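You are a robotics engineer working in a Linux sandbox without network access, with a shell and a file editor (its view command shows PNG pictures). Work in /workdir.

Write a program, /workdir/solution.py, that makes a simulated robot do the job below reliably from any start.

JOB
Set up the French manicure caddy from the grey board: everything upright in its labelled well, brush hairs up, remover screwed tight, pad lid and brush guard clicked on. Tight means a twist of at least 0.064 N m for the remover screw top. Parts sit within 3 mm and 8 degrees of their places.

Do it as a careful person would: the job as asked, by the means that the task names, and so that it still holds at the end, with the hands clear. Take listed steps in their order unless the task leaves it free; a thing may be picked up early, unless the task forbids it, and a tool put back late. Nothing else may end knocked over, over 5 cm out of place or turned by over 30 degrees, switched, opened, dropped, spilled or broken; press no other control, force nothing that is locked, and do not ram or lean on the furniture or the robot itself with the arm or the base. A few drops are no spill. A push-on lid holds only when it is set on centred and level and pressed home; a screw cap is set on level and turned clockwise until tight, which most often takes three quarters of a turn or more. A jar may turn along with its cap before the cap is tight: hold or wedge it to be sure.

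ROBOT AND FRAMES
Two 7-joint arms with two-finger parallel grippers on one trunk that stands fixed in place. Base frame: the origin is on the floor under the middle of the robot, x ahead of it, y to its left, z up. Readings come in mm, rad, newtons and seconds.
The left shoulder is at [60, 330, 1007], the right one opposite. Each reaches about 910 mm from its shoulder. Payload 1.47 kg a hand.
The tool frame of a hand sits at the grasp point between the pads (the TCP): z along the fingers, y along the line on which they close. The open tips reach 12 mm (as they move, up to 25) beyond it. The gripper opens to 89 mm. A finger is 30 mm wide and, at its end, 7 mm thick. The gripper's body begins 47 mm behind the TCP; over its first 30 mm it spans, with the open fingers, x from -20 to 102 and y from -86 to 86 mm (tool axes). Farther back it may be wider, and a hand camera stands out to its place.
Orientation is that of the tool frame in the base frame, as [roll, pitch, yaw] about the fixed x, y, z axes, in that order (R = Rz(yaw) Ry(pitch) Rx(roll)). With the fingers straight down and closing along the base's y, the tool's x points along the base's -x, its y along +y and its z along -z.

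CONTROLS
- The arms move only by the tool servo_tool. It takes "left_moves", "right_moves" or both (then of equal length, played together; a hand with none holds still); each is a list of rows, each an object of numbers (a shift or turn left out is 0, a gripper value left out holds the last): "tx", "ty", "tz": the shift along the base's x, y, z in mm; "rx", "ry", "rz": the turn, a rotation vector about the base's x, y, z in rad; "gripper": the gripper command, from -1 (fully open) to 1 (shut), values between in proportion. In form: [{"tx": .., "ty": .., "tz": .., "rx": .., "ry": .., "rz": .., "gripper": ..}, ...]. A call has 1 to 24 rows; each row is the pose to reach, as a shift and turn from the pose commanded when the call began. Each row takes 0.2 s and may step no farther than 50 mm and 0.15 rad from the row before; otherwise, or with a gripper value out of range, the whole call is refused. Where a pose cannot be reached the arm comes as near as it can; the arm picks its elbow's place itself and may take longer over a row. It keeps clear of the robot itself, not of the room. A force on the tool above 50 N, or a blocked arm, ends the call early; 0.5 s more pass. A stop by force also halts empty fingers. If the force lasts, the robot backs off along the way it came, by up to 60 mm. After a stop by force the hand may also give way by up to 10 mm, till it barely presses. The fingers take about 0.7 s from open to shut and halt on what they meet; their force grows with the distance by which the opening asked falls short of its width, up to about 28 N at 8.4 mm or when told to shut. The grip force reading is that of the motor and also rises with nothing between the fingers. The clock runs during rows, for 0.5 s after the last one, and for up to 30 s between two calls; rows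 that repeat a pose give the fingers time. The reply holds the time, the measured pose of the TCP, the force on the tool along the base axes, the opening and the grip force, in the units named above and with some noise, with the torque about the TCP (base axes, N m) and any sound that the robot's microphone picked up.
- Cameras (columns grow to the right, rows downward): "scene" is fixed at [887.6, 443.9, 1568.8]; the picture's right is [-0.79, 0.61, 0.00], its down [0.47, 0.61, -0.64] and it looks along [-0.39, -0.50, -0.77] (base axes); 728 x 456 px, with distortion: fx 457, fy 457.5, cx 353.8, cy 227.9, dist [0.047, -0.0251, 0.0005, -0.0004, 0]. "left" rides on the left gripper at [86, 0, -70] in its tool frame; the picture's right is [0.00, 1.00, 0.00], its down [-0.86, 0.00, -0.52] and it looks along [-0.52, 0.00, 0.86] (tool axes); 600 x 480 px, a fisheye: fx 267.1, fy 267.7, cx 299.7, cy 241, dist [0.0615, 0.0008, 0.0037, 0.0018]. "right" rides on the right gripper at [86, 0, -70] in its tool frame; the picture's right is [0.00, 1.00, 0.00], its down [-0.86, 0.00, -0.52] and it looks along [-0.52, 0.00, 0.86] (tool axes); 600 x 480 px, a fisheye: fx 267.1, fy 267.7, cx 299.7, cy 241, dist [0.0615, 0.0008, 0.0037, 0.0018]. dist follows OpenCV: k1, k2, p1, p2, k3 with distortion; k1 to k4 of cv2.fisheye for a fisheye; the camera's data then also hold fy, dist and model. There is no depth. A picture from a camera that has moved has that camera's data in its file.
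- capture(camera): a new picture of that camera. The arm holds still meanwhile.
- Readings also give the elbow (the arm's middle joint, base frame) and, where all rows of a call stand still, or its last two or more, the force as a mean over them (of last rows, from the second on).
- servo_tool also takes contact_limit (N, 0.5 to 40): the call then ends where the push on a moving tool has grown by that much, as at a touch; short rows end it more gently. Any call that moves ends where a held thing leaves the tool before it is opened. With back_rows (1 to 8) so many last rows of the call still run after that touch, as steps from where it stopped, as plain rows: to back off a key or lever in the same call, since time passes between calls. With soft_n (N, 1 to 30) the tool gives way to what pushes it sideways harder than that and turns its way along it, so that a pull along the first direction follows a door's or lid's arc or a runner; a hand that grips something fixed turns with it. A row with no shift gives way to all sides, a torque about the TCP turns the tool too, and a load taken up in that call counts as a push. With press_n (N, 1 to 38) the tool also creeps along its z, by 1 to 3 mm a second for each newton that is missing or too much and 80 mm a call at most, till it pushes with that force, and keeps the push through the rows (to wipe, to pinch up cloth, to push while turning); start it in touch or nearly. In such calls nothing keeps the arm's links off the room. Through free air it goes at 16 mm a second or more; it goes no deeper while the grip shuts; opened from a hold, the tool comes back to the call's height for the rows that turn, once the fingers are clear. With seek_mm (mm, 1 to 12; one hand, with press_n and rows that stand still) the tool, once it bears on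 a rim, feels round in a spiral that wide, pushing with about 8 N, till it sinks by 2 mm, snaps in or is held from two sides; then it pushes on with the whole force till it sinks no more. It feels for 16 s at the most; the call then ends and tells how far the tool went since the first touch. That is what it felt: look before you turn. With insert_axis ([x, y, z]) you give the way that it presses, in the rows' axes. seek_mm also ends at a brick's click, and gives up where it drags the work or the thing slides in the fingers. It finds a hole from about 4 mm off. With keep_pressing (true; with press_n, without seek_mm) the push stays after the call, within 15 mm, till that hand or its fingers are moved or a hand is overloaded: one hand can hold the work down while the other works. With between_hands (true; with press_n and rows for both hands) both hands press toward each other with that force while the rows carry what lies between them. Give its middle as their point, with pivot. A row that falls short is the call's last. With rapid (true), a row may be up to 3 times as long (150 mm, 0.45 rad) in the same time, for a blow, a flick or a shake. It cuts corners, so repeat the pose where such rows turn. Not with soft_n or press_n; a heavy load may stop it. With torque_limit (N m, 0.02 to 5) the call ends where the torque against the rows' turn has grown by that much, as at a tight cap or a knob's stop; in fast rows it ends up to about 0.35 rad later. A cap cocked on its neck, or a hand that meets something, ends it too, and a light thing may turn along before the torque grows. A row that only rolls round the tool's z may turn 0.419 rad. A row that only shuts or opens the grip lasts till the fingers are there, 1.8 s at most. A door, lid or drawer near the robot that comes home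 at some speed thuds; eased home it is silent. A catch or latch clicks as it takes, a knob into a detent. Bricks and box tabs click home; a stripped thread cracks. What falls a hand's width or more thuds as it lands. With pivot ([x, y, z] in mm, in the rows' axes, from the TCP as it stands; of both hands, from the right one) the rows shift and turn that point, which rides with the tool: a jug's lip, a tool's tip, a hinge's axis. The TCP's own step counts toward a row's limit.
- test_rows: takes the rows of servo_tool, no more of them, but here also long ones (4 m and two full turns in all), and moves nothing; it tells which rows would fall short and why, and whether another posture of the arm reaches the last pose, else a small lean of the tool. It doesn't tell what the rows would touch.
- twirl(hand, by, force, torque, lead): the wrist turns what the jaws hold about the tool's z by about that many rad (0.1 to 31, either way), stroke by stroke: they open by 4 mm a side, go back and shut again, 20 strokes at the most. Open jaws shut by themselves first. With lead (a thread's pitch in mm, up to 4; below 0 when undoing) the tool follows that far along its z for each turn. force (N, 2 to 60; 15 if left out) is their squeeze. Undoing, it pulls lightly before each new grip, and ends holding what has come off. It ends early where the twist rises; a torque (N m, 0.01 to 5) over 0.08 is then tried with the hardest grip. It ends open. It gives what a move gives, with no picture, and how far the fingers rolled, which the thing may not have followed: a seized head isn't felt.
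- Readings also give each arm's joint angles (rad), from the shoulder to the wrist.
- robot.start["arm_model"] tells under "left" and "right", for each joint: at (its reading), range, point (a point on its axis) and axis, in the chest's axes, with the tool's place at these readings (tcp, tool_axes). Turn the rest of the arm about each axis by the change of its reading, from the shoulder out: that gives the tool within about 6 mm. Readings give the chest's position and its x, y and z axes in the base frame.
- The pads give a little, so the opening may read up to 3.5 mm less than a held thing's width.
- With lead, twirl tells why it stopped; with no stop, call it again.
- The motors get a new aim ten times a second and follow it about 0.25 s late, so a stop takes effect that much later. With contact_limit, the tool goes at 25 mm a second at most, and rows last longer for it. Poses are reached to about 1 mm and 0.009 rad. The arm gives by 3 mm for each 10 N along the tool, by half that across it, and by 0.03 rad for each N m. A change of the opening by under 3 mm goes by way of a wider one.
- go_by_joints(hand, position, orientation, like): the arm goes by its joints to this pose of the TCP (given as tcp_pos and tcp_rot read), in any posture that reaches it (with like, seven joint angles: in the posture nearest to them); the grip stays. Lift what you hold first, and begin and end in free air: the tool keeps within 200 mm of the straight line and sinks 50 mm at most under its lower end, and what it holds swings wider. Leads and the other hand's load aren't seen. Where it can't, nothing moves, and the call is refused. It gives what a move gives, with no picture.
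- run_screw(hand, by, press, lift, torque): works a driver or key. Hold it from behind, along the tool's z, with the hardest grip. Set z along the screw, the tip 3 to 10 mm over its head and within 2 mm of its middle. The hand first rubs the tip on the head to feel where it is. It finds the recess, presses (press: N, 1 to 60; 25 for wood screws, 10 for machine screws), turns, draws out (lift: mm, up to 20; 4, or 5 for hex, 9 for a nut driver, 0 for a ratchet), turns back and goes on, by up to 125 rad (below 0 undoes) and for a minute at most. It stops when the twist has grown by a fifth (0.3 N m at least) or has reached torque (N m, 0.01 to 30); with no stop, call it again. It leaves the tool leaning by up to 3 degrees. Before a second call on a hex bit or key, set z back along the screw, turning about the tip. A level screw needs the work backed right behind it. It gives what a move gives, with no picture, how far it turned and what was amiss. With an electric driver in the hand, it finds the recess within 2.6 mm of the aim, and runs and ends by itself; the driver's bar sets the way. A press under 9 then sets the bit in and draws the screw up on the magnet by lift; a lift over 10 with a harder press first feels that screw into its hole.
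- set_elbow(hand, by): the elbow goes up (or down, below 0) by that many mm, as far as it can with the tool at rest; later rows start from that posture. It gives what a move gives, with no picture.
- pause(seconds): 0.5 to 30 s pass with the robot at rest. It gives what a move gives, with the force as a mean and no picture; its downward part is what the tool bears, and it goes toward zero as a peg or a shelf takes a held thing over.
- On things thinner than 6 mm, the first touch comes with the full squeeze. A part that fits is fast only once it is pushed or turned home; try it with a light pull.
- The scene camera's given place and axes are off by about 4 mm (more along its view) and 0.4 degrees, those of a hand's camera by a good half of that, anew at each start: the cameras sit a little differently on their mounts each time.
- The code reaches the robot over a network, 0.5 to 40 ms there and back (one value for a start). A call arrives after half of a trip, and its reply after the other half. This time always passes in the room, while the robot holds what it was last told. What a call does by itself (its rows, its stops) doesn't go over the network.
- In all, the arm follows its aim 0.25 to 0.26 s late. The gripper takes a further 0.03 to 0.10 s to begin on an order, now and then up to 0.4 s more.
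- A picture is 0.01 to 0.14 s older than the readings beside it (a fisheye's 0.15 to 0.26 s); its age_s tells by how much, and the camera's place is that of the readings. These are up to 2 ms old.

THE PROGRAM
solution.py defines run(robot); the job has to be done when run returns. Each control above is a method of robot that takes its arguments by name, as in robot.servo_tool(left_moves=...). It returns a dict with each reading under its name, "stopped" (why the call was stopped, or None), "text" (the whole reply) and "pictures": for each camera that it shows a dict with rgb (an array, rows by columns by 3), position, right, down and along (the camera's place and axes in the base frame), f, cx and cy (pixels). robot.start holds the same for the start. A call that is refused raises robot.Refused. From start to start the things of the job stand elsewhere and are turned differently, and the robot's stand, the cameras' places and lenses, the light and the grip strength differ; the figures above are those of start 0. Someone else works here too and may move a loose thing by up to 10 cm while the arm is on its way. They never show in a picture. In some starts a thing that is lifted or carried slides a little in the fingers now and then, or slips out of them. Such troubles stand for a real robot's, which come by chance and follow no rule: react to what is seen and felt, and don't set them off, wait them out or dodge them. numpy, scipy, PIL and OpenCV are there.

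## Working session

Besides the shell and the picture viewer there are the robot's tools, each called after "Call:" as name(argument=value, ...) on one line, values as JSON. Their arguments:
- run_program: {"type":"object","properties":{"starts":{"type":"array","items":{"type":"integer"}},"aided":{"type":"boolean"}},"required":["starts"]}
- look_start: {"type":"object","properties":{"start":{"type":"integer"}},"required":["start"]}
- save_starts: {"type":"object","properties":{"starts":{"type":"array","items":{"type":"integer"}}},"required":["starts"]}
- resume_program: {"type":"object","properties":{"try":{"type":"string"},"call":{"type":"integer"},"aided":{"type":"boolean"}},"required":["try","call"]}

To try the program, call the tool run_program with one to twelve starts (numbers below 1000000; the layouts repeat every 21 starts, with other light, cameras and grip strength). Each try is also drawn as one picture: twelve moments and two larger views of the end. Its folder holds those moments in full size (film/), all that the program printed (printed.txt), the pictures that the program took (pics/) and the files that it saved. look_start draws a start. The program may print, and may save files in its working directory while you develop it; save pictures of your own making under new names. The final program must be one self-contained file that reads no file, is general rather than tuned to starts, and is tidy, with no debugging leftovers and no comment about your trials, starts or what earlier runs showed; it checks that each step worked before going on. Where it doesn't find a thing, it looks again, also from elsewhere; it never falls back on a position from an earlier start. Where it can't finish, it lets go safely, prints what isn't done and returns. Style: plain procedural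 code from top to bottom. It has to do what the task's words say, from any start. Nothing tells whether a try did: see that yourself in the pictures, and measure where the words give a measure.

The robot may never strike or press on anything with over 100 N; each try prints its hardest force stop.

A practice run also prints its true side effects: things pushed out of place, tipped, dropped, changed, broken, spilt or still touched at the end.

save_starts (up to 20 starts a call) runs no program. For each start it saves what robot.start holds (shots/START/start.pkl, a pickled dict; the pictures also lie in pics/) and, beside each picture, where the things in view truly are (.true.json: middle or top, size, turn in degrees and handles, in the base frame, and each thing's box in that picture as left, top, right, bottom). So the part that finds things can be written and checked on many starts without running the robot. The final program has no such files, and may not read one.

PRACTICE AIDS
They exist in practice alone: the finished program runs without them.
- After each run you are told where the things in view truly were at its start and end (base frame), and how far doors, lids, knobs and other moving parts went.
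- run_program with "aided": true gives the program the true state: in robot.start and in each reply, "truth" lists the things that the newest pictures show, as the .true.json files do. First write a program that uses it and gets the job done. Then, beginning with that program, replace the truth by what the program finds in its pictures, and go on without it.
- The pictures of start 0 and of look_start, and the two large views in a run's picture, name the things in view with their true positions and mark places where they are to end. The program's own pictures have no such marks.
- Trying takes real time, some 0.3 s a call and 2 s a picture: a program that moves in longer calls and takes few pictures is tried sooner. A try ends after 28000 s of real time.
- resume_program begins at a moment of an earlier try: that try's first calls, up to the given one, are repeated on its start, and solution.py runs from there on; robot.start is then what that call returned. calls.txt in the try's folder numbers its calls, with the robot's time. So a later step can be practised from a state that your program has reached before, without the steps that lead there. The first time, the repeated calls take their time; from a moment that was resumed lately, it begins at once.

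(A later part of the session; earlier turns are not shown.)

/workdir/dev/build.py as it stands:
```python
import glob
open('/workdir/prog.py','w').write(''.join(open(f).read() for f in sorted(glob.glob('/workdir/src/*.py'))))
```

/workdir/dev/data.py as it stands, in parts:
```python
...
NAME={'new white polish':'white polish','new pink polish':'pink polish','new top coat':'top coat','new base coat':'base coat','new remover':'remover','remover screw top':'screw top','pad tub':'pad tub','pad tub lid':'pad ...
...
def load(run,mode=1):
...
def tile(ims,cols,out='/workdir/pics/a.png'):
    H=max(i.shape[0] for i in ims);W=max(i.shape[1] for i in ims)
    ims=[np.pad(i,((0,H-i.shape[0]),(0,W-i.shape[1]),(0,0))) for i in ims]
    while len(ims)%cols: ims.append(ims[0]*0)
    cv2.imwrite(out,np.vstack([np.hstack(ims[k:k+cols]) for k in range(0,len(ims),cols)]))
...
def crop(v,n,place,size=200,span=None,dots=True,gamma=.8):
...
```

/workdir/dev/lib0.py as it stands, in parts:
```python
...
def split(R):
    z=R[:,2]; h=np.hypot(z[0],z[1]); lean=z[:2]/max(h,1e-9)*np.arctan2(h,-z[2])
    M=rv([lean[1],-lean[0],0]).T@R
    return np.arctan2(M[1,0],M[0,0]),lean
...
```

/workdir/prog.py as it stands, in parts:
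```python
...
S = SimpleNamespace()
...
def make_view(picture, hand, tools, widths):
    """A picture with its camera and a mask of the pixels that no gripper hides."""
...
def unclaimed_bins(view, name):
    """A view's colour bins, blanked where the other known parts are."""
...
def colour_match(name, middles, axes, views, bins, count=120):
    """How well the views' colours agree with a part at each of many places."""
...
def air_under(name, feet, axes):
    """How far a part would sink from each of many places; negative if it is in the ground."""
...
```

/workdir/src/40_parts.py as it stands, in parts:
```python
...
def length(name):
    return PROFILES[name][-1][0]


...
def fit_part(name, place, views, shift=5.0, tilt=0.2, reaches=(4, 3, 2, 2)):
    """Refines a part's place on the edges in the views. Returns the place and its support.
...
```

```bash
cd /workdir; grep -v "^#" runs/012_start23/log.txt | grep -v "examine" | cut -c1-200 | head -150
```

```text
    search remover 0.82; pad lid 0.81; pad tub 0.76; pink polish 0.75; top coat 0.67; base coat 0.75; white polish 0.81; brush 0.70; screw top 0.85; dip cup 0.89; brush guard 0.76
    first_reachable base coat left cost 0.0 (best 0.0) pitch 0 w35 pick [403.96 110.72 834.61  -0.52   0.01   0.01] put [590.03 148.96 849.1   -0.35   0.     0.  ]
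base coat: left hand, to its place
    in_hand [-0.4  0.  68.6] [ 0. -0. -1.]
    watch True [461.28 137.69 869.98  -1.05   0.71   0.71]
    measure_hold ['left', 'right'] [-0.69  0.63 69.13] [ 0.01 -0.01 -1.  ] caddy [546.77  49.78 796.28  -0.  ]
    lower off [-0.31 -0.51 -0.52]
base coat: sure 0.73, off [-0.4 -0.7 -0.4], tilt 0.5
    first_reachable pink polish left cost 0.0 (best 0.0) pitch 0 w35 pick [545.6  434.57 829.02   0.17   0.01   0.01] put [589.81  82.73 849.28  -0.52   0.     0.  ]
pink polish: left hand, to its place
    in_hand [-0.    0.   69.52] [ 0.  0. -1.]
    watch True [536.64 -47.27 851.43   2.09   0.87   0.5 ]
    measure_hold ['left', 'right'] [-0.67 -0.1  69.78] [ 0.01  0.   -1.  ] caddy [547.15  50.   796.32  -0.  ]
    lower off [ 0.14 -0.24 -0.21]
pink polish: sure 0.72, off [ 0.1 -0.4 -0.4], tilt 0.4
    first_reachable white polish left cost 0.0 (best 0.0) pitch 0 w35 pick [512.07 312.88 834.86   0.     0.    -0.  ] put [590.12  16.97 849.32  -0.52   0.     0.  ]
white polish: left hand, to its place
    in_hand [ 1.02  0.   69.48] [-0. -0. -1.]
    watch True [461.37   5.69 870.2   -1.05   0.71   0.71]
    measure_hold ['left', 'right'] [ 0.46  0.91 69.46] [ 0.01 -0.01 -1.  ] caddy [546.99  50.02 796.16  -0.  ]
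    lower off [0.03 0.07 2.99]
white polish: sure 0.77, off [-0.   0.9 -0.5], tilt 0.4
    first_reachable top coat left cost 3.0 (best 3.0) pitch 70 w35 pick [515.23 457.88 792.59   1.64   0.02  -0.35] put [572.16 -42.63 841.    -0.35   1.15  -0.42]
top coat: left hand, to its place
    in_hand [-50.64   0.    39.18] [ 0.94  0.   -0.34]
    watch True [ 412.44 -108.96  854.95   -0.52    0.71    0.71]
    measure_hold ['left', 'right'] [-50.16   0.5   38.05] [ 0.94 -0.   -0.33] caddy [546.92  49.65 796.64  -0.  ]
    lower off [0.97 0.46 0.08]
top coat: sure 0.75, off [ 0.5  0.2 -0.9], tilt 0.1
    first_reachable None
    first_reachable remover right cost 0.0 (best 0.0) pitch 0 w60 pick [ 540.9  -132.24  841.05    0.35    0.      0.  ] put [520.94 149.65 856.32   0.87   0.     0.  ]
remover: right hand, to its place
    in_hand [ 0.05 -0.   75.56] [ 0.01 -0.   -1.  ]
    watch True [425.43 238.2  842.75  -1.05   0.97  -0.26]
    measure_hold ['right', 'left'] [ 0.63 -0.09 75.6 ] [-0.01  0.   -1.  ] caddy [547.08  49.94 796.38   0.  ]
    lower off [0.09 0.13 0.22]
remover: sure 0.29, off [ 0.3  0.3 -1.3], tilt 0.7
    first_reachable None
    first_reachable dip cup left cost 0.0 (best 0.0) pitch 0 w50 pick [593.92 232.02 804.59  -1.05   0.01  -0.  ] put [521.05  82.92 826.44  -0.87   0.     0.  ]
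dip cup: left hand, to its place
    in_hand [ 0.63 -0.   38.02] [ 0. -0. -1.]
    watch True [391.06  29.75 851.53  -0.52   0.5    0.87]
    measure_hold ['left', 'right'] [ 0.22 -0.41 37.95] [-0.    0.02 -1.  ] caddy [546.82  49.98 796.2    0.  ]
    lower off [ 0.16 -0.3  -0.44]
dip cup: sure 0.79, off [ 0.5  0.2 -1. ], tilt 0.9
    first_reachable None
    first_reachable pad tub right cost 0.0 (best 0.0) pitch 0 w74 pick [ 426.82 -300.71  813.52   -0.      0.01    0.01] put [522.82 -43.03 833.82   0.52   0.     0.  ]
pad tub: right hand, to its place
    in_hand [-0.04 -0.   53.4 ] [-0.  0. -1.]
    watch True [469.66  86.97 851.35  -2.09   0.87  -0.5 ]
    measure_hold ['right', 'left'] [ 0.33  0.06 53.56] [-0.    0.01 -1.  ] caddy [547.06  49.73 796.03  -0.  ]
    lower off [-0.46 -0.32 -0.09]
pad tub: sure 0.55, off [ 0.1 -0.4 -0.5], tilt 0.7
    first_reachable None
    first_reachable None
    first_reachable brush left cost 2.4 (best 2.4) pitch 80 w25 pick [419.55 244.17 795.25  -1.57  -0.     0.18] put [508.5   31.98 849.59  -0.52   1.21  -0.7 ]
brush: left hand, to its place
    in_hand [-74.64  -0.    26.41] [ 0.98  0.   -0.17]
    watch True [ 442.02 -106.91  815.      1.57    0.87    0.5 ]
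    measure_hold ['left', 'right'] [-73.94   0.78  24.79] [ 0.99 -0.   -0.17] caddy [546.84  49.83 796.28   0.  ]
    lower off [-0.67  0.04 15.  ]
    measure_hold ['left', 'right'] [-73.79   1.13  25.06] [ 0.98 -0.01 -0.17] caddy [546.78  49.71 796.33   0.  ]
    lower off [ 0.72  0.45 25.03]
brush: sure 0.30, off [ 0.4  0.4 -0.2], tilt 0.2
    first_reachable None
    first_reachable None
    first_reachable None
    first_reachable None
    first_reachable pad lid right cost 0.0 (best 0.0) pitch 0 w33 pick [406.37  40.58 805.56   0.87   0.02   0.01] put [522.32 -43.48 863.51   0.7   -0.     0.  ]
pad lid: right hand, to its place
    in_hand [-0.63 -0.   40.73] [-0.  0. -1.]
    watch True [443.28  88.16 850.6   -1.57   0.87  -0.5 ]
    measure_hold ['right', 'left'] [ 0.07  0.3  40.21] [ 0.   -0.01 -1.  ] caddy [546.93  49.84 796.08   0.  ]
    lower off [0.87 0.05 1.31]
the pad lid did not click
    search pad lid 0.08
    search pad lid 0.09
    search pad lid 0.11
    search pad lid 0.07
    first_reachable None
    first_reachable None
    first_reachable None
    first_reachable None
    first_reachable None
    first_reachable brush guard left cost 0.3 (best 0.0) pitch 12 w30 pick [581.18 317.74 815.5   -0.     0.21   0.01] put [518.    26.25 938.7   -0.52   0.18  -0.1 ]
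brush guard: left hand, to its place
    in_hand [-8.27  0.   50.1 ] [ 0.21 -0.   -0.98]
    watch True [ 441.78 -106.83  944.08    1.57    0.87    0.5 ]
    measure_hold ['left', 'right'] [-7.98  0.03 49.72] [ 0.2   0.01 -0.98] caddy [547.4   49.91 795.99  -0.  ]
    lower off [0.23 1.57 0.21]
brush guard: sure 0.08, off [-0.2 -0.6 -1.4], tilt 0.4
the brush guard is not where it was put
    search pad lid 0.11; brush guard 0.06
    search pad lid 0.10; brush guard 0.08
    search pad lid 0.10; brush guard 0.39 [697. 188. 784.] [0.28 0.02 0.96]
    search pad lid 0.08; brush guard 0.26
    first_reachable None
    first_reachable None
    first_reachable None
    first_reachable None
    first_reachable None
    first_reachable None
Not done: pad lid, screw top, brush guard
real 1470 cpu 97 robot 789
```

View /workdir/runs/012_start23/film.png

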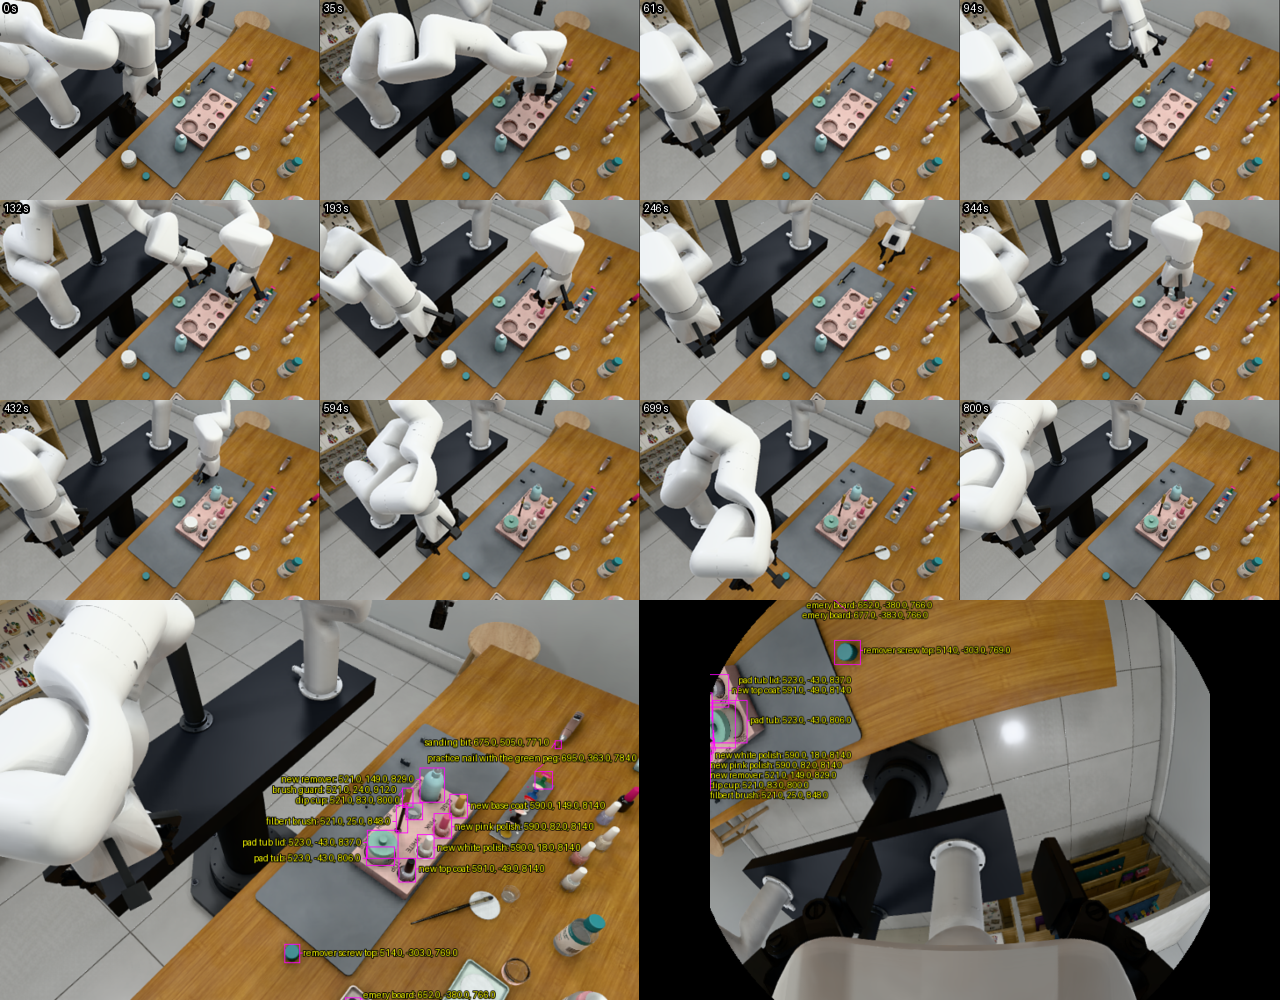

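```bash
cd /workdir; grep -n "test " runs/012_start23/log.txt | cut -c1-330 | head -14; echo; grep "click_on\|fit_in" runs/012_start23/log.txt | grep -v capture | tail -32 | cut -c1-250
```

```text
267:#217 test left hand would fall short: row 5 (row 5: the arm would meet the robot's body; short by 18.0 mm and 0.0 rad; another posture of the arm reaches the last pose)
434:#342 test right hand would fall short: row 6, 7 (row 6: joint 6 at its end (1 is at the shoulder); short by 166.0 mm and 0.192 rad; another posture of the arm reaches the last pose)
435:#343 test right hand would fall short: row 7, 8 (row 7: joint 6 at its end (1 is at the shoulder); short by 169.0 mm and 0.192 rad; another posture of the arm reaches the last pose)
436:#344 test right hand would fall short: row 7, 8 (row 7: joint 6 at its end (1 is at the shoulder); short by 169.0 mm and 0.192 rad; another posture of the arm reaches the last pose)
437:#345 test right hand would fall short: row 6, 7 (row 6: joint 6 at its end (1 is at the shoulder); short by 167.0 mm and 0.07 rad; another posture of the arm reaches the last pose)
438:#346 test right hand would fall short: row 7, 8 (row 7: joint 6 at its end (1 is at the shoulder); short by 169.0 mm and 0.122 rad; another posture of the arm reaches the last pose)
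439:#347 test right hand would fall short: row 5, 6 (row 5: joint 6 at its end (1 is at the shoulder); short by 168.0 mm and 0.314 rad; another posture of the arm reaches the last pose)
440:#348 test right hand would fall short: row 5, 6 (row 5: joint 6 at its end (1 is at the shoulder); short by 170.0 mm and 0.454 rad; another posture of the arm reaches the last pose)
441:#349 test right hand would fall short: row 5, 6 (row 5: joint 6 at its end (1 is at the shoulder); short by 171.0 mm and 0.576 rad; another posture of the arm reaches the last pose)
442:#350 test right hand would fall short: row 5, 6, 7 (row 5: joint 6 at its end (1 is at the shoulder); short by 16.0 mm and 0.07 rad; another posture of the arm reaches the last pose)
443:#351 test right hand would fall short: row 5, 6, 7 (row 5: joint 6 at its end (1 is at the shoulder); short by 14.0 mm and 0.07 rad; another posture of the arm reaches the last pose)
583:#476 test right hand would fall short: row 6, 7 (row 6: joint 6 at its end (1 is at the shoulder); short by 165.0 mm and 0.192 rad; another posture of the arm reaches the last pose)
584:#477 test right hand would fall short: row 7, 8 (row 7: joint 6 at its end (1 is at the shoulder); short by 167.0 mm and 0.192 rad; another posture of the arm reaches the last pose)
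585:#478 test right hand would fall short: row 7, 8 (row 7: joint 6 at its end (1 is at the shoulder); short by 166.0 mm and 0.192 rad; another posture of the arm reaches the last pose)

#258 t356 l carry_out>fit_in>lower>creep>move n4 p[521.2, 83.1, 825.2] F[-0.5, 0.6, 0.1] Mz0.00 w29.7 {'contact_limit': 5} stopped in row 4 (left hand): the force on the tool changed by as much as was asked; the commanded pose now lies on the row's l
#284 t396 r carry_out>fit_in>move n1 p[523.2, -43.3, 865.6] F[-0.5, 0.5, 0.0] Mz0.07 w56.1 {'contact_limit': 5} 
#285 t397 r carry_out>fit_in n1 p[523.0, -43.4, 866.0] F[0.8, -0.8, -0.2] Mz0.00 w56.1  
#288 t398 r carry_out>fit_in>lower>creep>move n2 p[523.1, -43.2, 858.1] F[0.9, -0.4, -0.5] Mz0.03 w56.1 {'contact_limit': 5} 
#289 t399 r carry_out>fit_in>lower>creep>move n2 p[523.4, -43.6, 852.8] F[-0.1, -0.3, -0.3] Mz0.00 w56.1 {'contact_limit': 5} 
#290 t401 r carry_out>fit_in>lower>creep>move n6 p[522.1, -43.4, 833.5] F[-0.4, 0.8, 0.4] Mz0.00 w56.1 {'contact_limit': 5} stopped in row 6 (right hand): the force on the tool changed by as much as was asked; the commanded pose now lies on the row's
#317 t449 l carry_out>fit_in>move n1 p[510.1, 31.2, 890.8] F[1.7, -0.6, -0.7] Mz0.00 w7.3 {'contact_limit': 5} 
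#318 t450 l carry_out>fit_in n1 p[509.8, 30.9, 890.9] F[-0.2, 0.4, 0.0] Mz0.00 w7.3  
#321 t451 l carry_out>fit_in>lower>creep>move n3 p[511.8, 30.8, 882.8] F[0.4, 0.2, 0.2] Mz0.02 w7.3 {'contact_limit': 5} 
#322 t452 l carry_out>fit_in>lower>creep>move n2 p[510.2, 31.8, 875.7] F[0.3, 0.3, 0.0] Mz-0.02 w7.3 {'contact_limit': 5} 
#323 t453 l carry_out>fit_in>lower>creep>move n8 p[509.9, 31.5, 864.3] F[0.8, -2.2, 0.1] Mz0.00 w7.3 {'contact_limit': 5} left hand out of reach, approached as far as the arm can: row 4 (row 4: joint 1, 5 at its end (1 is at the shoulder); short by 5
#324 t455 l carry_out>fit_in>move n4 p[509.5, 30.5, 889.2] F[-0.1, 0.0, 0.7] Mz0.03 w7.3 {'contact_limit': 5} 
#325 t456 l carry_out>fit_in n1 p[509.6, 30.3, 889.2] F[0.8, -0.3, 0.2] Mz0.01 w7.3  
#328 t457 l carry_out>fit_in>lower>creep>move n2 p[510.7, 31.1, 882.4] F[-0.8, 0.3, -0.2] Mz-0.03 w7.3 {'contact_limit': 5} 
#329 t458 l carry_out>fit_in>lower>creep>move n2 p[511.0, 31.3, 876.3] F[-0.2, 0.2, 0.3] Mz-0.02 w7.3 {'contact_limit': 5} 
#330 t459 l carry_out>fit_in>lower>creep>move n8 p[511.5, 31.2, 874.4] F[-0.7, -1.2, -0.7] Mz-0.06 w7.3 {'contact_limit': 5} stopped in row 3 (left hand): the force on the tool changed by as much as was asked; the commanded pose now lies on the row's
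#331 t469 l carry_out>fit_in n2 p[511.0, 26.9, 852.5] F[-0.5, -0.4, 0.6] Mz0.02 w7.3 {'press_n': 5, 'seek_mm': 3, 'insert_axis': [0, 0, -1]} the left tool went since the first touch: [-0.6, -4.8, -21.8] | stopped in row 2 (left hand): it sank and bea
#332 t470 l carry_out>fit_in>creep>move n2 p[510.7, 27.2, 851.8] F[-0.5, -0.1, -0.8] Mz0.01 w7.3 {'contact_limit': 5} stopped in row 2 (left hand): the force on the tool changed by as much as was asked; the commanded pose now lies on the row's line, 
#369 t511 r carry_out>fit_in>move n2 p[521.8, -43.3, 889.5] F[-0.7, 0.0, 0.2] Mz0.01 w15.5 {'contact_limit': 5} 
#370 t512 r carry_out>fit_in n1 p[521.9, -43.5, 889.1] F[-0.2, -0.4, 0.5] Mz0.02 w15.5  
#373 t514 r carry_out>fit_in>lower>creep>move n2 p[521.7, -43.6, 881.8] F[1.0, 0.1, -0.5] Mz0.01 w15.5 {'contact_limit': 5} 
#374 t514 r carry_out>fit_in>lower>creep>move n2 p[523.3, -43.6, 874.6] F[0.4, 0.0, 0.0] Mz0.00 w15.5 {'contact_limit': 5} 
#375 t516 r carry_out>fit_in>lower>creep>move n4 p[523.2, -43.6, 865.6] F[-0.2, 0.7, 1.6] Mz-0.01 w15.5 {'contact_limit': 5} stopped in row 4 (right hand): the force on the tool changed by as much as was asked; the commanded pose now lies on the row'
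#376 t518 r carry_out>click_on>move n15 p[523.4, -43.6, 865.5] F[0.6, -0.2, 1.1] Mz0.00 w15.5 {'contact_limit': 9} stopped in row 10 (right hand): the force on the tool changed by as much as was asked; the commanded pose now lies on the row's line, a
#377 t520 r carry_out>click_on>move n15 p[523.3, -43.7, 865.5] F[-0.3, 0.2, 1.0] Mz-0.01 w15.5 {'contact_limit': 5} stopped in row 5 (right hand): the force on the tool changed by as much as was asked; the commanded pose now lies on the row's line, a
#378 t522 r carry_out>click_on>move n15 p[523.3, -43.6, 865.5] F[0.3, -0.5, 1.3] Mz0.04 w15.5 {'contact_limit': 5} stopped in row 6 (right hand): the force on the tool changed by as much as was asked; the commanded pose now lies on the row's line, as
#508 t670 l carry_out>fit_in>move n1 p[519.4, 25.3, 992.6] F[0.0, -0.3, 0.4] Mz0.05 w11.5 {'contact_limit': 5} 
#509 t671 l carry_out>fit_in n1 p[519.6, 25.5, 992.6] F[-0.1, 0.5, -0.8] Mz-0.02 w11.5  
#512 t672 l carry_out>fit_in>lower>creep>move n2 p[520.0, 25.7, 984.8] F[-0.2, -0.5, 0.3] Mz-0.01 w11.5 {'contact_limit': 5} 
#513 t673 l carry_out>fit_in>lower>creep>move n2 p[519.3, 26.6, 979.7] F[-0.4, 0.9, -0.4] Mz0.01 w11.5 {'contact_limit': 5} 
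#514 t676 l carry_out>fit_in>lower>creep>move n11 p[520.2, 28.1, 940.8] F[1.1, -0.3, 1.2] Mz-0.03 w11.5 {'contact_limit': 5} stopped in row 11 (left hand): the force on the tool changed by as much as was asked; the commanded pose now lies on the row'
#515 t679 l carry_out>click_on>move n15 p[519.7, 28.3, 939.6] F[0.1, -1.9, 1.2] Mz0.01 w11.5 {'contact_limit': 9} heard: snap | stopped in row 9 (left hand): the force on the tool changed by as much as was asked; the commanded pose now lies on the ro
```

```bash
cd /workdir; grep -v "^#" runs/012_start26/log.txt | grep -v "examine\|None\|watch\|in_hand" | cut -c1-170 | head -120; grep -c "test " runs/012_start26/log.txt
```

```text
    search remover 0.78; pad lid 0.82; pad tub 0.79; pink polish 0.75; top coat 0.74; base coat 0.72; white polish 0.78; brush 0.68; screw top 0.85; dip cup 0.89; brush g
    first_reachable base coat left cost 0.3 (best 0.3) pitch 12 w35 pick [532.68 254.42 834.66  -0.17   0.2   -0.03] put [736.98 149.51 849.34  -0.17   0.21  -0.04]
base coat: left hand, to its place
    measure_hold ['left', 'right'] [-11.25   0.7   67.42] [ 0.22 -0.01 -0.97] caddy [696.51  49.75 796.31   0.  ]
    lower off [ 0.48 -0.56 -0.24]
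base coat: sure 0.71, off [ 0.4 -0.3 -0.4], tilt 0.2
    first_reachable pink polish left cost 0.3 (best 0.3) pitch 12 w35 pick [610.59 270.33 834.64  -0.17   0.21  -0.03] put [736.56  83.84 848.98  -0.35   0.2   -0.07]
pink polish: left hand, to its place
    measure_hold ['left', 'right'] [-10.6    0.33  69.27] [ 0.22 -0.01 -0.98] caddy [696.69  49.96 796.45  -0.  ]
    lower off [-0.67  0.23  1.55]
pink polish: sure 0.68, off [ 0.   0.2 -0.4], tilt 0.6
    first_reachable top coat left cost 0.7 (best 0.7) pitch 24 w35 pick [726.85 302.78 834.15  -0.     0.42   0.01] put [734.39 -46.   848.15  -0.52   0.36  -0.21]
top coat: left hand, to its place
    measure_hold ['left', 'right'] [-21.65   0.9   64.58] [ 0.42 -0.01 -0.91] caddy [696.76  50.05 796.36  -0.  ]
    lower off [ 0.95 -0.18 13.25]
top coat: sure 0.74, off [ 0.6 -0.4 -0.9], tilt 0.4
    first_reachable white polish left cost 2.5 (best 2.5) pitch 60 w35 pick [656.35 457.08 792.07   1.53  -0.02  -0.51] put [722.69  20.03 844.36  -0.17   1.03  -0.18]
white polish: left hand, to its place
    measure_hold ['left', 'right'] [-47.07  -0.51  46.66] [ 0.87  0.01 -0.49] caddy [696.75  49.98 796.19   0.  ]
    lower off [0.14 0.21 0.31]
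white polish: sure 0.63, off [ 0.8 -0.1 -0.5], tilt 0.5
    first_reachable remover left cost 0.6 (best 0.6) pitch 24 w60 pick [ 584.57 -186.51  840.34   -0.7     0.32   -0.27] put [665.45 151.86 854.7   -0.35   0.39  -0.14]
remover: left hand, to its place
    measure_hold ['left', 'right'] [-25.54   0.41  70.3 ] [ 0.41 -0.   -0.91] caddy [696.6   50.04 796.26  -0.  ]
    lower off [ 1.29  0.13 -0.14]
remover: sure 0.21, off [ 2.   1.2 -0.4], tilt 1.8
the remover is not where it was put
    search remover 0.50 [671. 150. 830.] [-0.02  0.    1.  ]
    first_reachable dip cup left cost 0.1 (best 0.1) pitch 0 w50 pick [512.74  13.75 801.    -0.     0.37   0.01] put [670.6   83.04 826.32  -0.87   0.     0.  ]
dip cup: left hand, to its place
    measure_hold ['left', 'right'] [-0.41  0.32 38.22] [-0.03 -0.   -1.  ] caddy [696.66  50.09 796.46  -0.  ]
    lower off [ 0.61  0.08 -0.45]
dip cup: sure 0.87, off [ 0.4  0.2 -0.8], tilt 0.6
    first_reachable pad tub right cost 0.1 (best 0.1) pitch 0 w74 pick [ 553.77 -314.04  813.78   -0.      0.01    0.  ] put [672.58 -42.89 834.09   0.52   0.     0.  ]
pad tub: right hand, to its place
    measure_hold ['right', 'left'] [-0.53 -0.2  55.2 ] [-0. -0. -1.] caddy [696.77  50.3  796.16   0.  ]
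    lower off [ 0.55 -0.2  -0.05]
pad tub: sure 0.47, off [ 0.9 -0.5 -0.7], tilt 0.7
    first_reachable brush left cost 2.4 (best 2.4) pitch 80 w25 pick [569.31 244.02 794.85  -1.57  -0.     0.18] put [658.24  32.53 849.71  -0.52   1.21  -0.7 ]
brush: left hand, to its place
    measure_hold ['left', 'right'] [-73.56   0.34  26.39] [ 0.99  0.   -0.17] caddy [696.19  49.86 796.66   0.  ]
    lower off [-0.16  0.26  0.2 ]
brush: sure 0.36, off [0.3 0.  0.3], tilt 0.1
    first_reachable screw top left cost 0.1 (best 0.1) pitch 0 w44 pick [516.22 122.57 792.99   0.18   0.31  -0.01] put [669.77 150.47 894.79  -0.35   0.02  -0.  ]
screw top: left hand, to its place
    measure_hold ['left', 'right'] [ 0.15  0.4  29.19] [-0.01 -0.02 -1.  ] caddy [696.81  49.71 796.5   -0.  ]
    lower off [0.18 0.09 5.21]
stroke turned 2.3 tight False left 3.9
stroke turned 7.0 tight False left 0.0
stroke turned 11.7 tight False left -2.5
stroke turned 12.6 tight True left -3.7
screw top: sure 0.10, off [-0.1 -0.  -0.9], tilt 0.7
the screw top is not where it was put
    search screw top 0.00
    search screw top 0.00
    search screw top 0.00
    search screw top 0.00
    first_reachable pad lid right cost 0.3 (best 0.3) pitch 0 w33 pick [ 572.97 -104.84  805.37    0.35   -0.     -0.  ] put [673.39 -43.13 863.64   0.7    0.     0.  ]
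pad lid: right hand, to its place
the fingers did not hold the pad lid
    search pad lid 0.81 [ 614. -152.  778.] [-0.  0.  1.]; screw top 0.00
    search screw top 0.00
    search screw top 0.00
    search screw top 0.00
    first_reachable pad lid right cost 0.3 (best 0.3) pitch 0 w33 pick [ 613.86 -151.55  805.59    0.35    0.     -0.  ] put [673.39 -43.13 863.64   0.7    0.     0.  ]
pad lid: right hand, to its place
    measure_hold ['right', 'left'] [-0.01  0.29 39.94] [ 0.   -0.01 -1.  ] caddy [697.07  50.12 796.41   0.  ]
    lower off [0.13 0.55 1.06]
the pad lid did not click
    search pad lid 0.09
    search pad lid 0.09
    search pad lid 0.05
    search pad lid 0.08
    first_reachable brush guard left cost 0.8 (best 0.8) pitch 12 w30 pick [602.68 187.77 820.76  -0.     0.21   0.  ] put [666.99  26.51 944.62  -0.52   0.18  -0.1 ]
brush guard: left hand, to its place
    measure_hold ['left', 'right'] [-6.58  0.42 53.56] [ 0.21 -0.   -0.98] caddy [697.15  49.88 796.49  -0.  ]
    lower off [-0.06 -0.45  0.37]
brush guard: sure 0.08, off [ 0.   0.2 -1.4], tilt 0.7
the brush guard is not where it was put
    search pad lid 0.13; brush guard 0.10
    search pad lid 0.07; brush guard 0.08
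    search pad lid 0.06; brush guard 0.48 [846. 186. 782.] [ 0.27 -0.01 -0.96]
    search pad lid 0.11
Not done: pad lid, screw top, brush guard
real 1984 cpu 149 robot 1140
0
```

```bash
cd /workdir; cat > dev/replay.py <<'EOF'
from data import *
def frames(run):
    M=pickle.load(open(run+'/meta.pkl','rb'))
    files=sorted([f for f in glob.glob(run+'/pics/*.png') if not os.path.basename(f).startswith('000_')],key=lambda f:int(os.path.basename(f).split('_')[0]))
    for m,f in zip(M,files): m['file']=f
    return M
def state(m):
    S.caddy=m['caddy']; S.mount=m['mount']; S.gain=m['gain']; S.places=dict(m['places']); S.sure={}; S.fastened=set(); S.relayed=set()
    S.load=SimpleNamespace(**m['load']) if m['load'] else None
def view_of(m):
    p=dict(m['pic']); p['rgb']=cv2.imread(m['file'])[...,::-1].copy()
    return make_view(p,m['hand'],m['tools'],m['widths'])
def truth_of(m): return {NAME.get(t['name'],t['name']):t for t in m['truth'] or []}
EOF
cat > dev/t10.py <<'EOF'
from replay import *
run=sys.argv[1]; M=frames(run); ims=[]; done=set()
for i,m in enumerate(M[:-1]):
    if m['where'].endswith('carry_out>capture') and M[i+1]['where']==m['where'] and M[i-1]['where']!=m['where']:
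        state(m); name=M[i-1]['load']['name']; V=[view_of(m),view_of(M[i+1])]
        pl,sup=fit_part(name,S.places[name],V)
        bins=[unclaimed_bins(v,name) for v in V]
        cm=[colour_match(name,(pl[0]+pl[1]*length(name)/2)[None],pl[1][None],[v],[b])[0] for v,b in zip(V,bins)]
        print(name,'sup %.2f'%sup,np.round(cm,2),'air',air_under(name,pl[0][None],pl[1][None]),(pl[0]+pl[1]*length(name)/2),truth_of(m).get(name,{}).get('centre'))
        state(M[i-1]); W=[view_of(M[i-2]),view_of(M[i-1])]
        pl2,sup2=fit_part(name,S.places[name],W,np.array([4,4,6]),.12); print('     held sup %.2f'%sup2,(pl2[0]+pl2[1]*length(name)/2),truth_of(M[i-1]).get(name,{}).get('centre'))
        ims+=[crop(v,name,pl2,200) for v in W]+[crop(v,name,pl,200) for v in V]
tile(ims,8)
EOF
OMP_NUM_THREADS=1 python3 dev/t10.py runs/012_start26; grep "screw_tight" runs/012_start26/log.txt | cut -c1-200
```

```text
base coat sup 0.71 [1.06 1.32] air [-0.42] [739.88 148.34 814.45] [740.0, 148.0, 814.0]
     held sup 0.64 [739.64 149.94 847.21] [740.0, 150.0, 847.0]
pink polish sup 0.68 [1.24 1.55] air [-0.5] [739.36  83.27 814.58] [739.0, 83.0, 814.0]
     held sup 0.53 [740.21  82.86 846.25] [740.0, 83.0, 845.0]
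top coat sup 0.74 [0.78 1.38] air [-1.] [740.08 -49.35 813.94] [740.0, -49.0, 814.0]
     held sup 0.59 [737.71 -48.32 845.89] [739.0, -48.0, 846.0]
white polish sup 0.71 [0.45 1.13] air [-0.59] [740.24  16.9  814.22] [740.0, 17.0, 814.0]
     held sup 0.76 [739.73  16.89 845.1 ] [740.0, 17.0, 845.0]
remover sup 0.65 [0.17 0.05] air [-1.01] [671.55 150.18 828.69] [672.0, 150.0, 829.0]
     held sup 0.78 [669.95 149.93 861.56] [670.0, 150.0, 861.0]
dip cup sup 0.87 [2.38 1.06] air [-0.94] [671.01  83.25 799.75] [671.0, 83.0, 800.0]
     held sup 0.86 [669.56  83.87 824.46] [670.0, 84.0, 824.0]
pad tub sup 0.66 [0.51 0.51] air [-1.05] [673.49 -43.35 805.21] [674.0, -43.0, 806.0]
     held sup 0.78 [673.23 -41.96 837.84] [673.0, -42.0, 838.0]
brush sup 0.73 [0.08 0.4 ] air [0.27] [670.46  24.69 849.44] [671.0, 25.0, 848.0]
     held sup 0.72 [672.    25.04 889.67] [672.0, 25.0, 889.0]
screw top sup 0.87 [0.22 0.48] air [82.95] [671.44 149.64 872.26] [672.0, 150.0, 873.0]
     held sup 0.93 [669.65 151.02 903.13] [670.0, 151.0, 903.0]
brush guard sup 0.71 [0.34 0.75] air [116.44] [671.15  25.04 911.97] [671.0, 25.0, 912.0]
     held sup 0.81 [669.62  24.65 964.76] [670.0, 25.0, 964.0]
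#377 t534 l carry_out>screw_tight n8 p[673.3, 149.6, 897.6] F[-0.9, 0.5, 9.9] Mz-0.02 w26.1 {'press_n': 11, 'torque_limit': 0.1} 
#378 t535 l carry_out>screw_tight>move n1 p[671.9, 149.9, 897.5] F[1.6, -1.4, 0.0] Mz0.02 w26.1  
#379 t536 l carry_out>screw_tight>set_opening n1 p[671.2, 150.7, 897.6] F[0.5, 1.0, 0.1] Mz0.01 w44.1  
#380 t541 l carry_out>screw_tight>move n22 p[671.1, 149.6, 897.3] F[-0.4, 0.6, -0.5] Mz-0.01 w44.1  
#381 t544 l carry_out>screw_tight>move n15 p[671.4, 148.3, 896.5] F[0.9, -0.4, 0.6] Mz0.00 w44.1  
#382 t545 l carry_out>screw_tight>set_opening n1 p[671.5, 148.3, 896.7] F[0.2, 0.8, 0.1] Mz-0.01 w25.9  
#383 t548 l carry_out>screw_tight n8 p[672.8, 148.6, 895.9] F[-1.3, 0.0, 9.5] Mz0.01 w25.9 {'press_n': 11, 'torque_limit': 0.1} 
#384 t550 l carry_out>screw_tight n8 p[673.5, 150.2, 893.7] F[-1.1, 1.4, 9.8] Mz-0.01 w25.9 {'press_n': 11, 'torque_limit': 0.1} 
#385 t550 l carry_out>screw_tight>move n1 p[671.6, 149.8, 893.8] F[1.0, 0.3, 0.5] Mz0.00 w26.0  
#386 t551 l carry_out>screw_tight>set_opening n1 p[671.2, 149.5, 893.3] F[0.0, -0.1, 0.4] Mz0.04 w44.1  
#387 t556 l carry_out>screw_tight>move n22 p[671.7, 148.9, 894.0] F[-0.1, 0.2, 0.3] Mz0.02 w44.1  
#388 t560 l carry_out>screw_tight>move n15 p[671.6, 148.6, 894.3] F[0.8, -0.2, 0.2] Mz-0.02 w44.1  
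#389 t561 l carry_out>screw_tight>set_opening n1 p[671.5, 148.4, 894.4] F[0.0, -0.1, 0.9] Mz0.00 w25.3  
#390 t563 l carry_out>screw_tight n8 p[673.2, 148.7, 893.2] F[-2.1, 0.9, 9.2] Mz0.03 w25.3 {'press_n': 11, 'torque_limit': 0.1} 
#391 t565 l carry_out>screw_tight n8 p[673.6, 149.7, 891.2] F[-2.4, 2.3, 10.2] Mz0.00 w25.3 {'press_n': 11, 'torque_limit': 0.1} 
#392 t566 l carry_out>screw_tight>move n1 p[671.9, 149.4, 891.2] F[0.8, 2.0, 0.3] Mz0.01 w25.3  
#393 t567 l carry_out>screw_tight>set_opening n1 p[671.2, 148.4, 891.3] F[0.0, -0.1, 0.0] Mz0.02 w43.7  
#394 t572 l carry_out>screw_tight>move n22 p[672.0, 148.9, 891.1] F[0.0, 0.2, 0.1] Mz0.00 w43.7  
#395 t576 l carry_out>screw_tight>move n15 p[672.5, 148.9, 891.6] F[-0.2, -1.0, 0.3] Mz-0.01 w43.7  
#396 t577 l carry_out>screw_tight>set_opening n1 p[671.9, 149.5, 890.4] F[0.2, -0.2, -0.1] Mz0.01 w25.6  
#397 t578 l carry_out>screw_tight n8 p[672.9, 149.9, 890.0] F[-2.3, -0.4, 0.8] Mz0.00 w25.6 {'press_n': 13, 'torque_limit': 0.1} stopped in row 5 (left hand): the torque grew by the amount asked; the 
```

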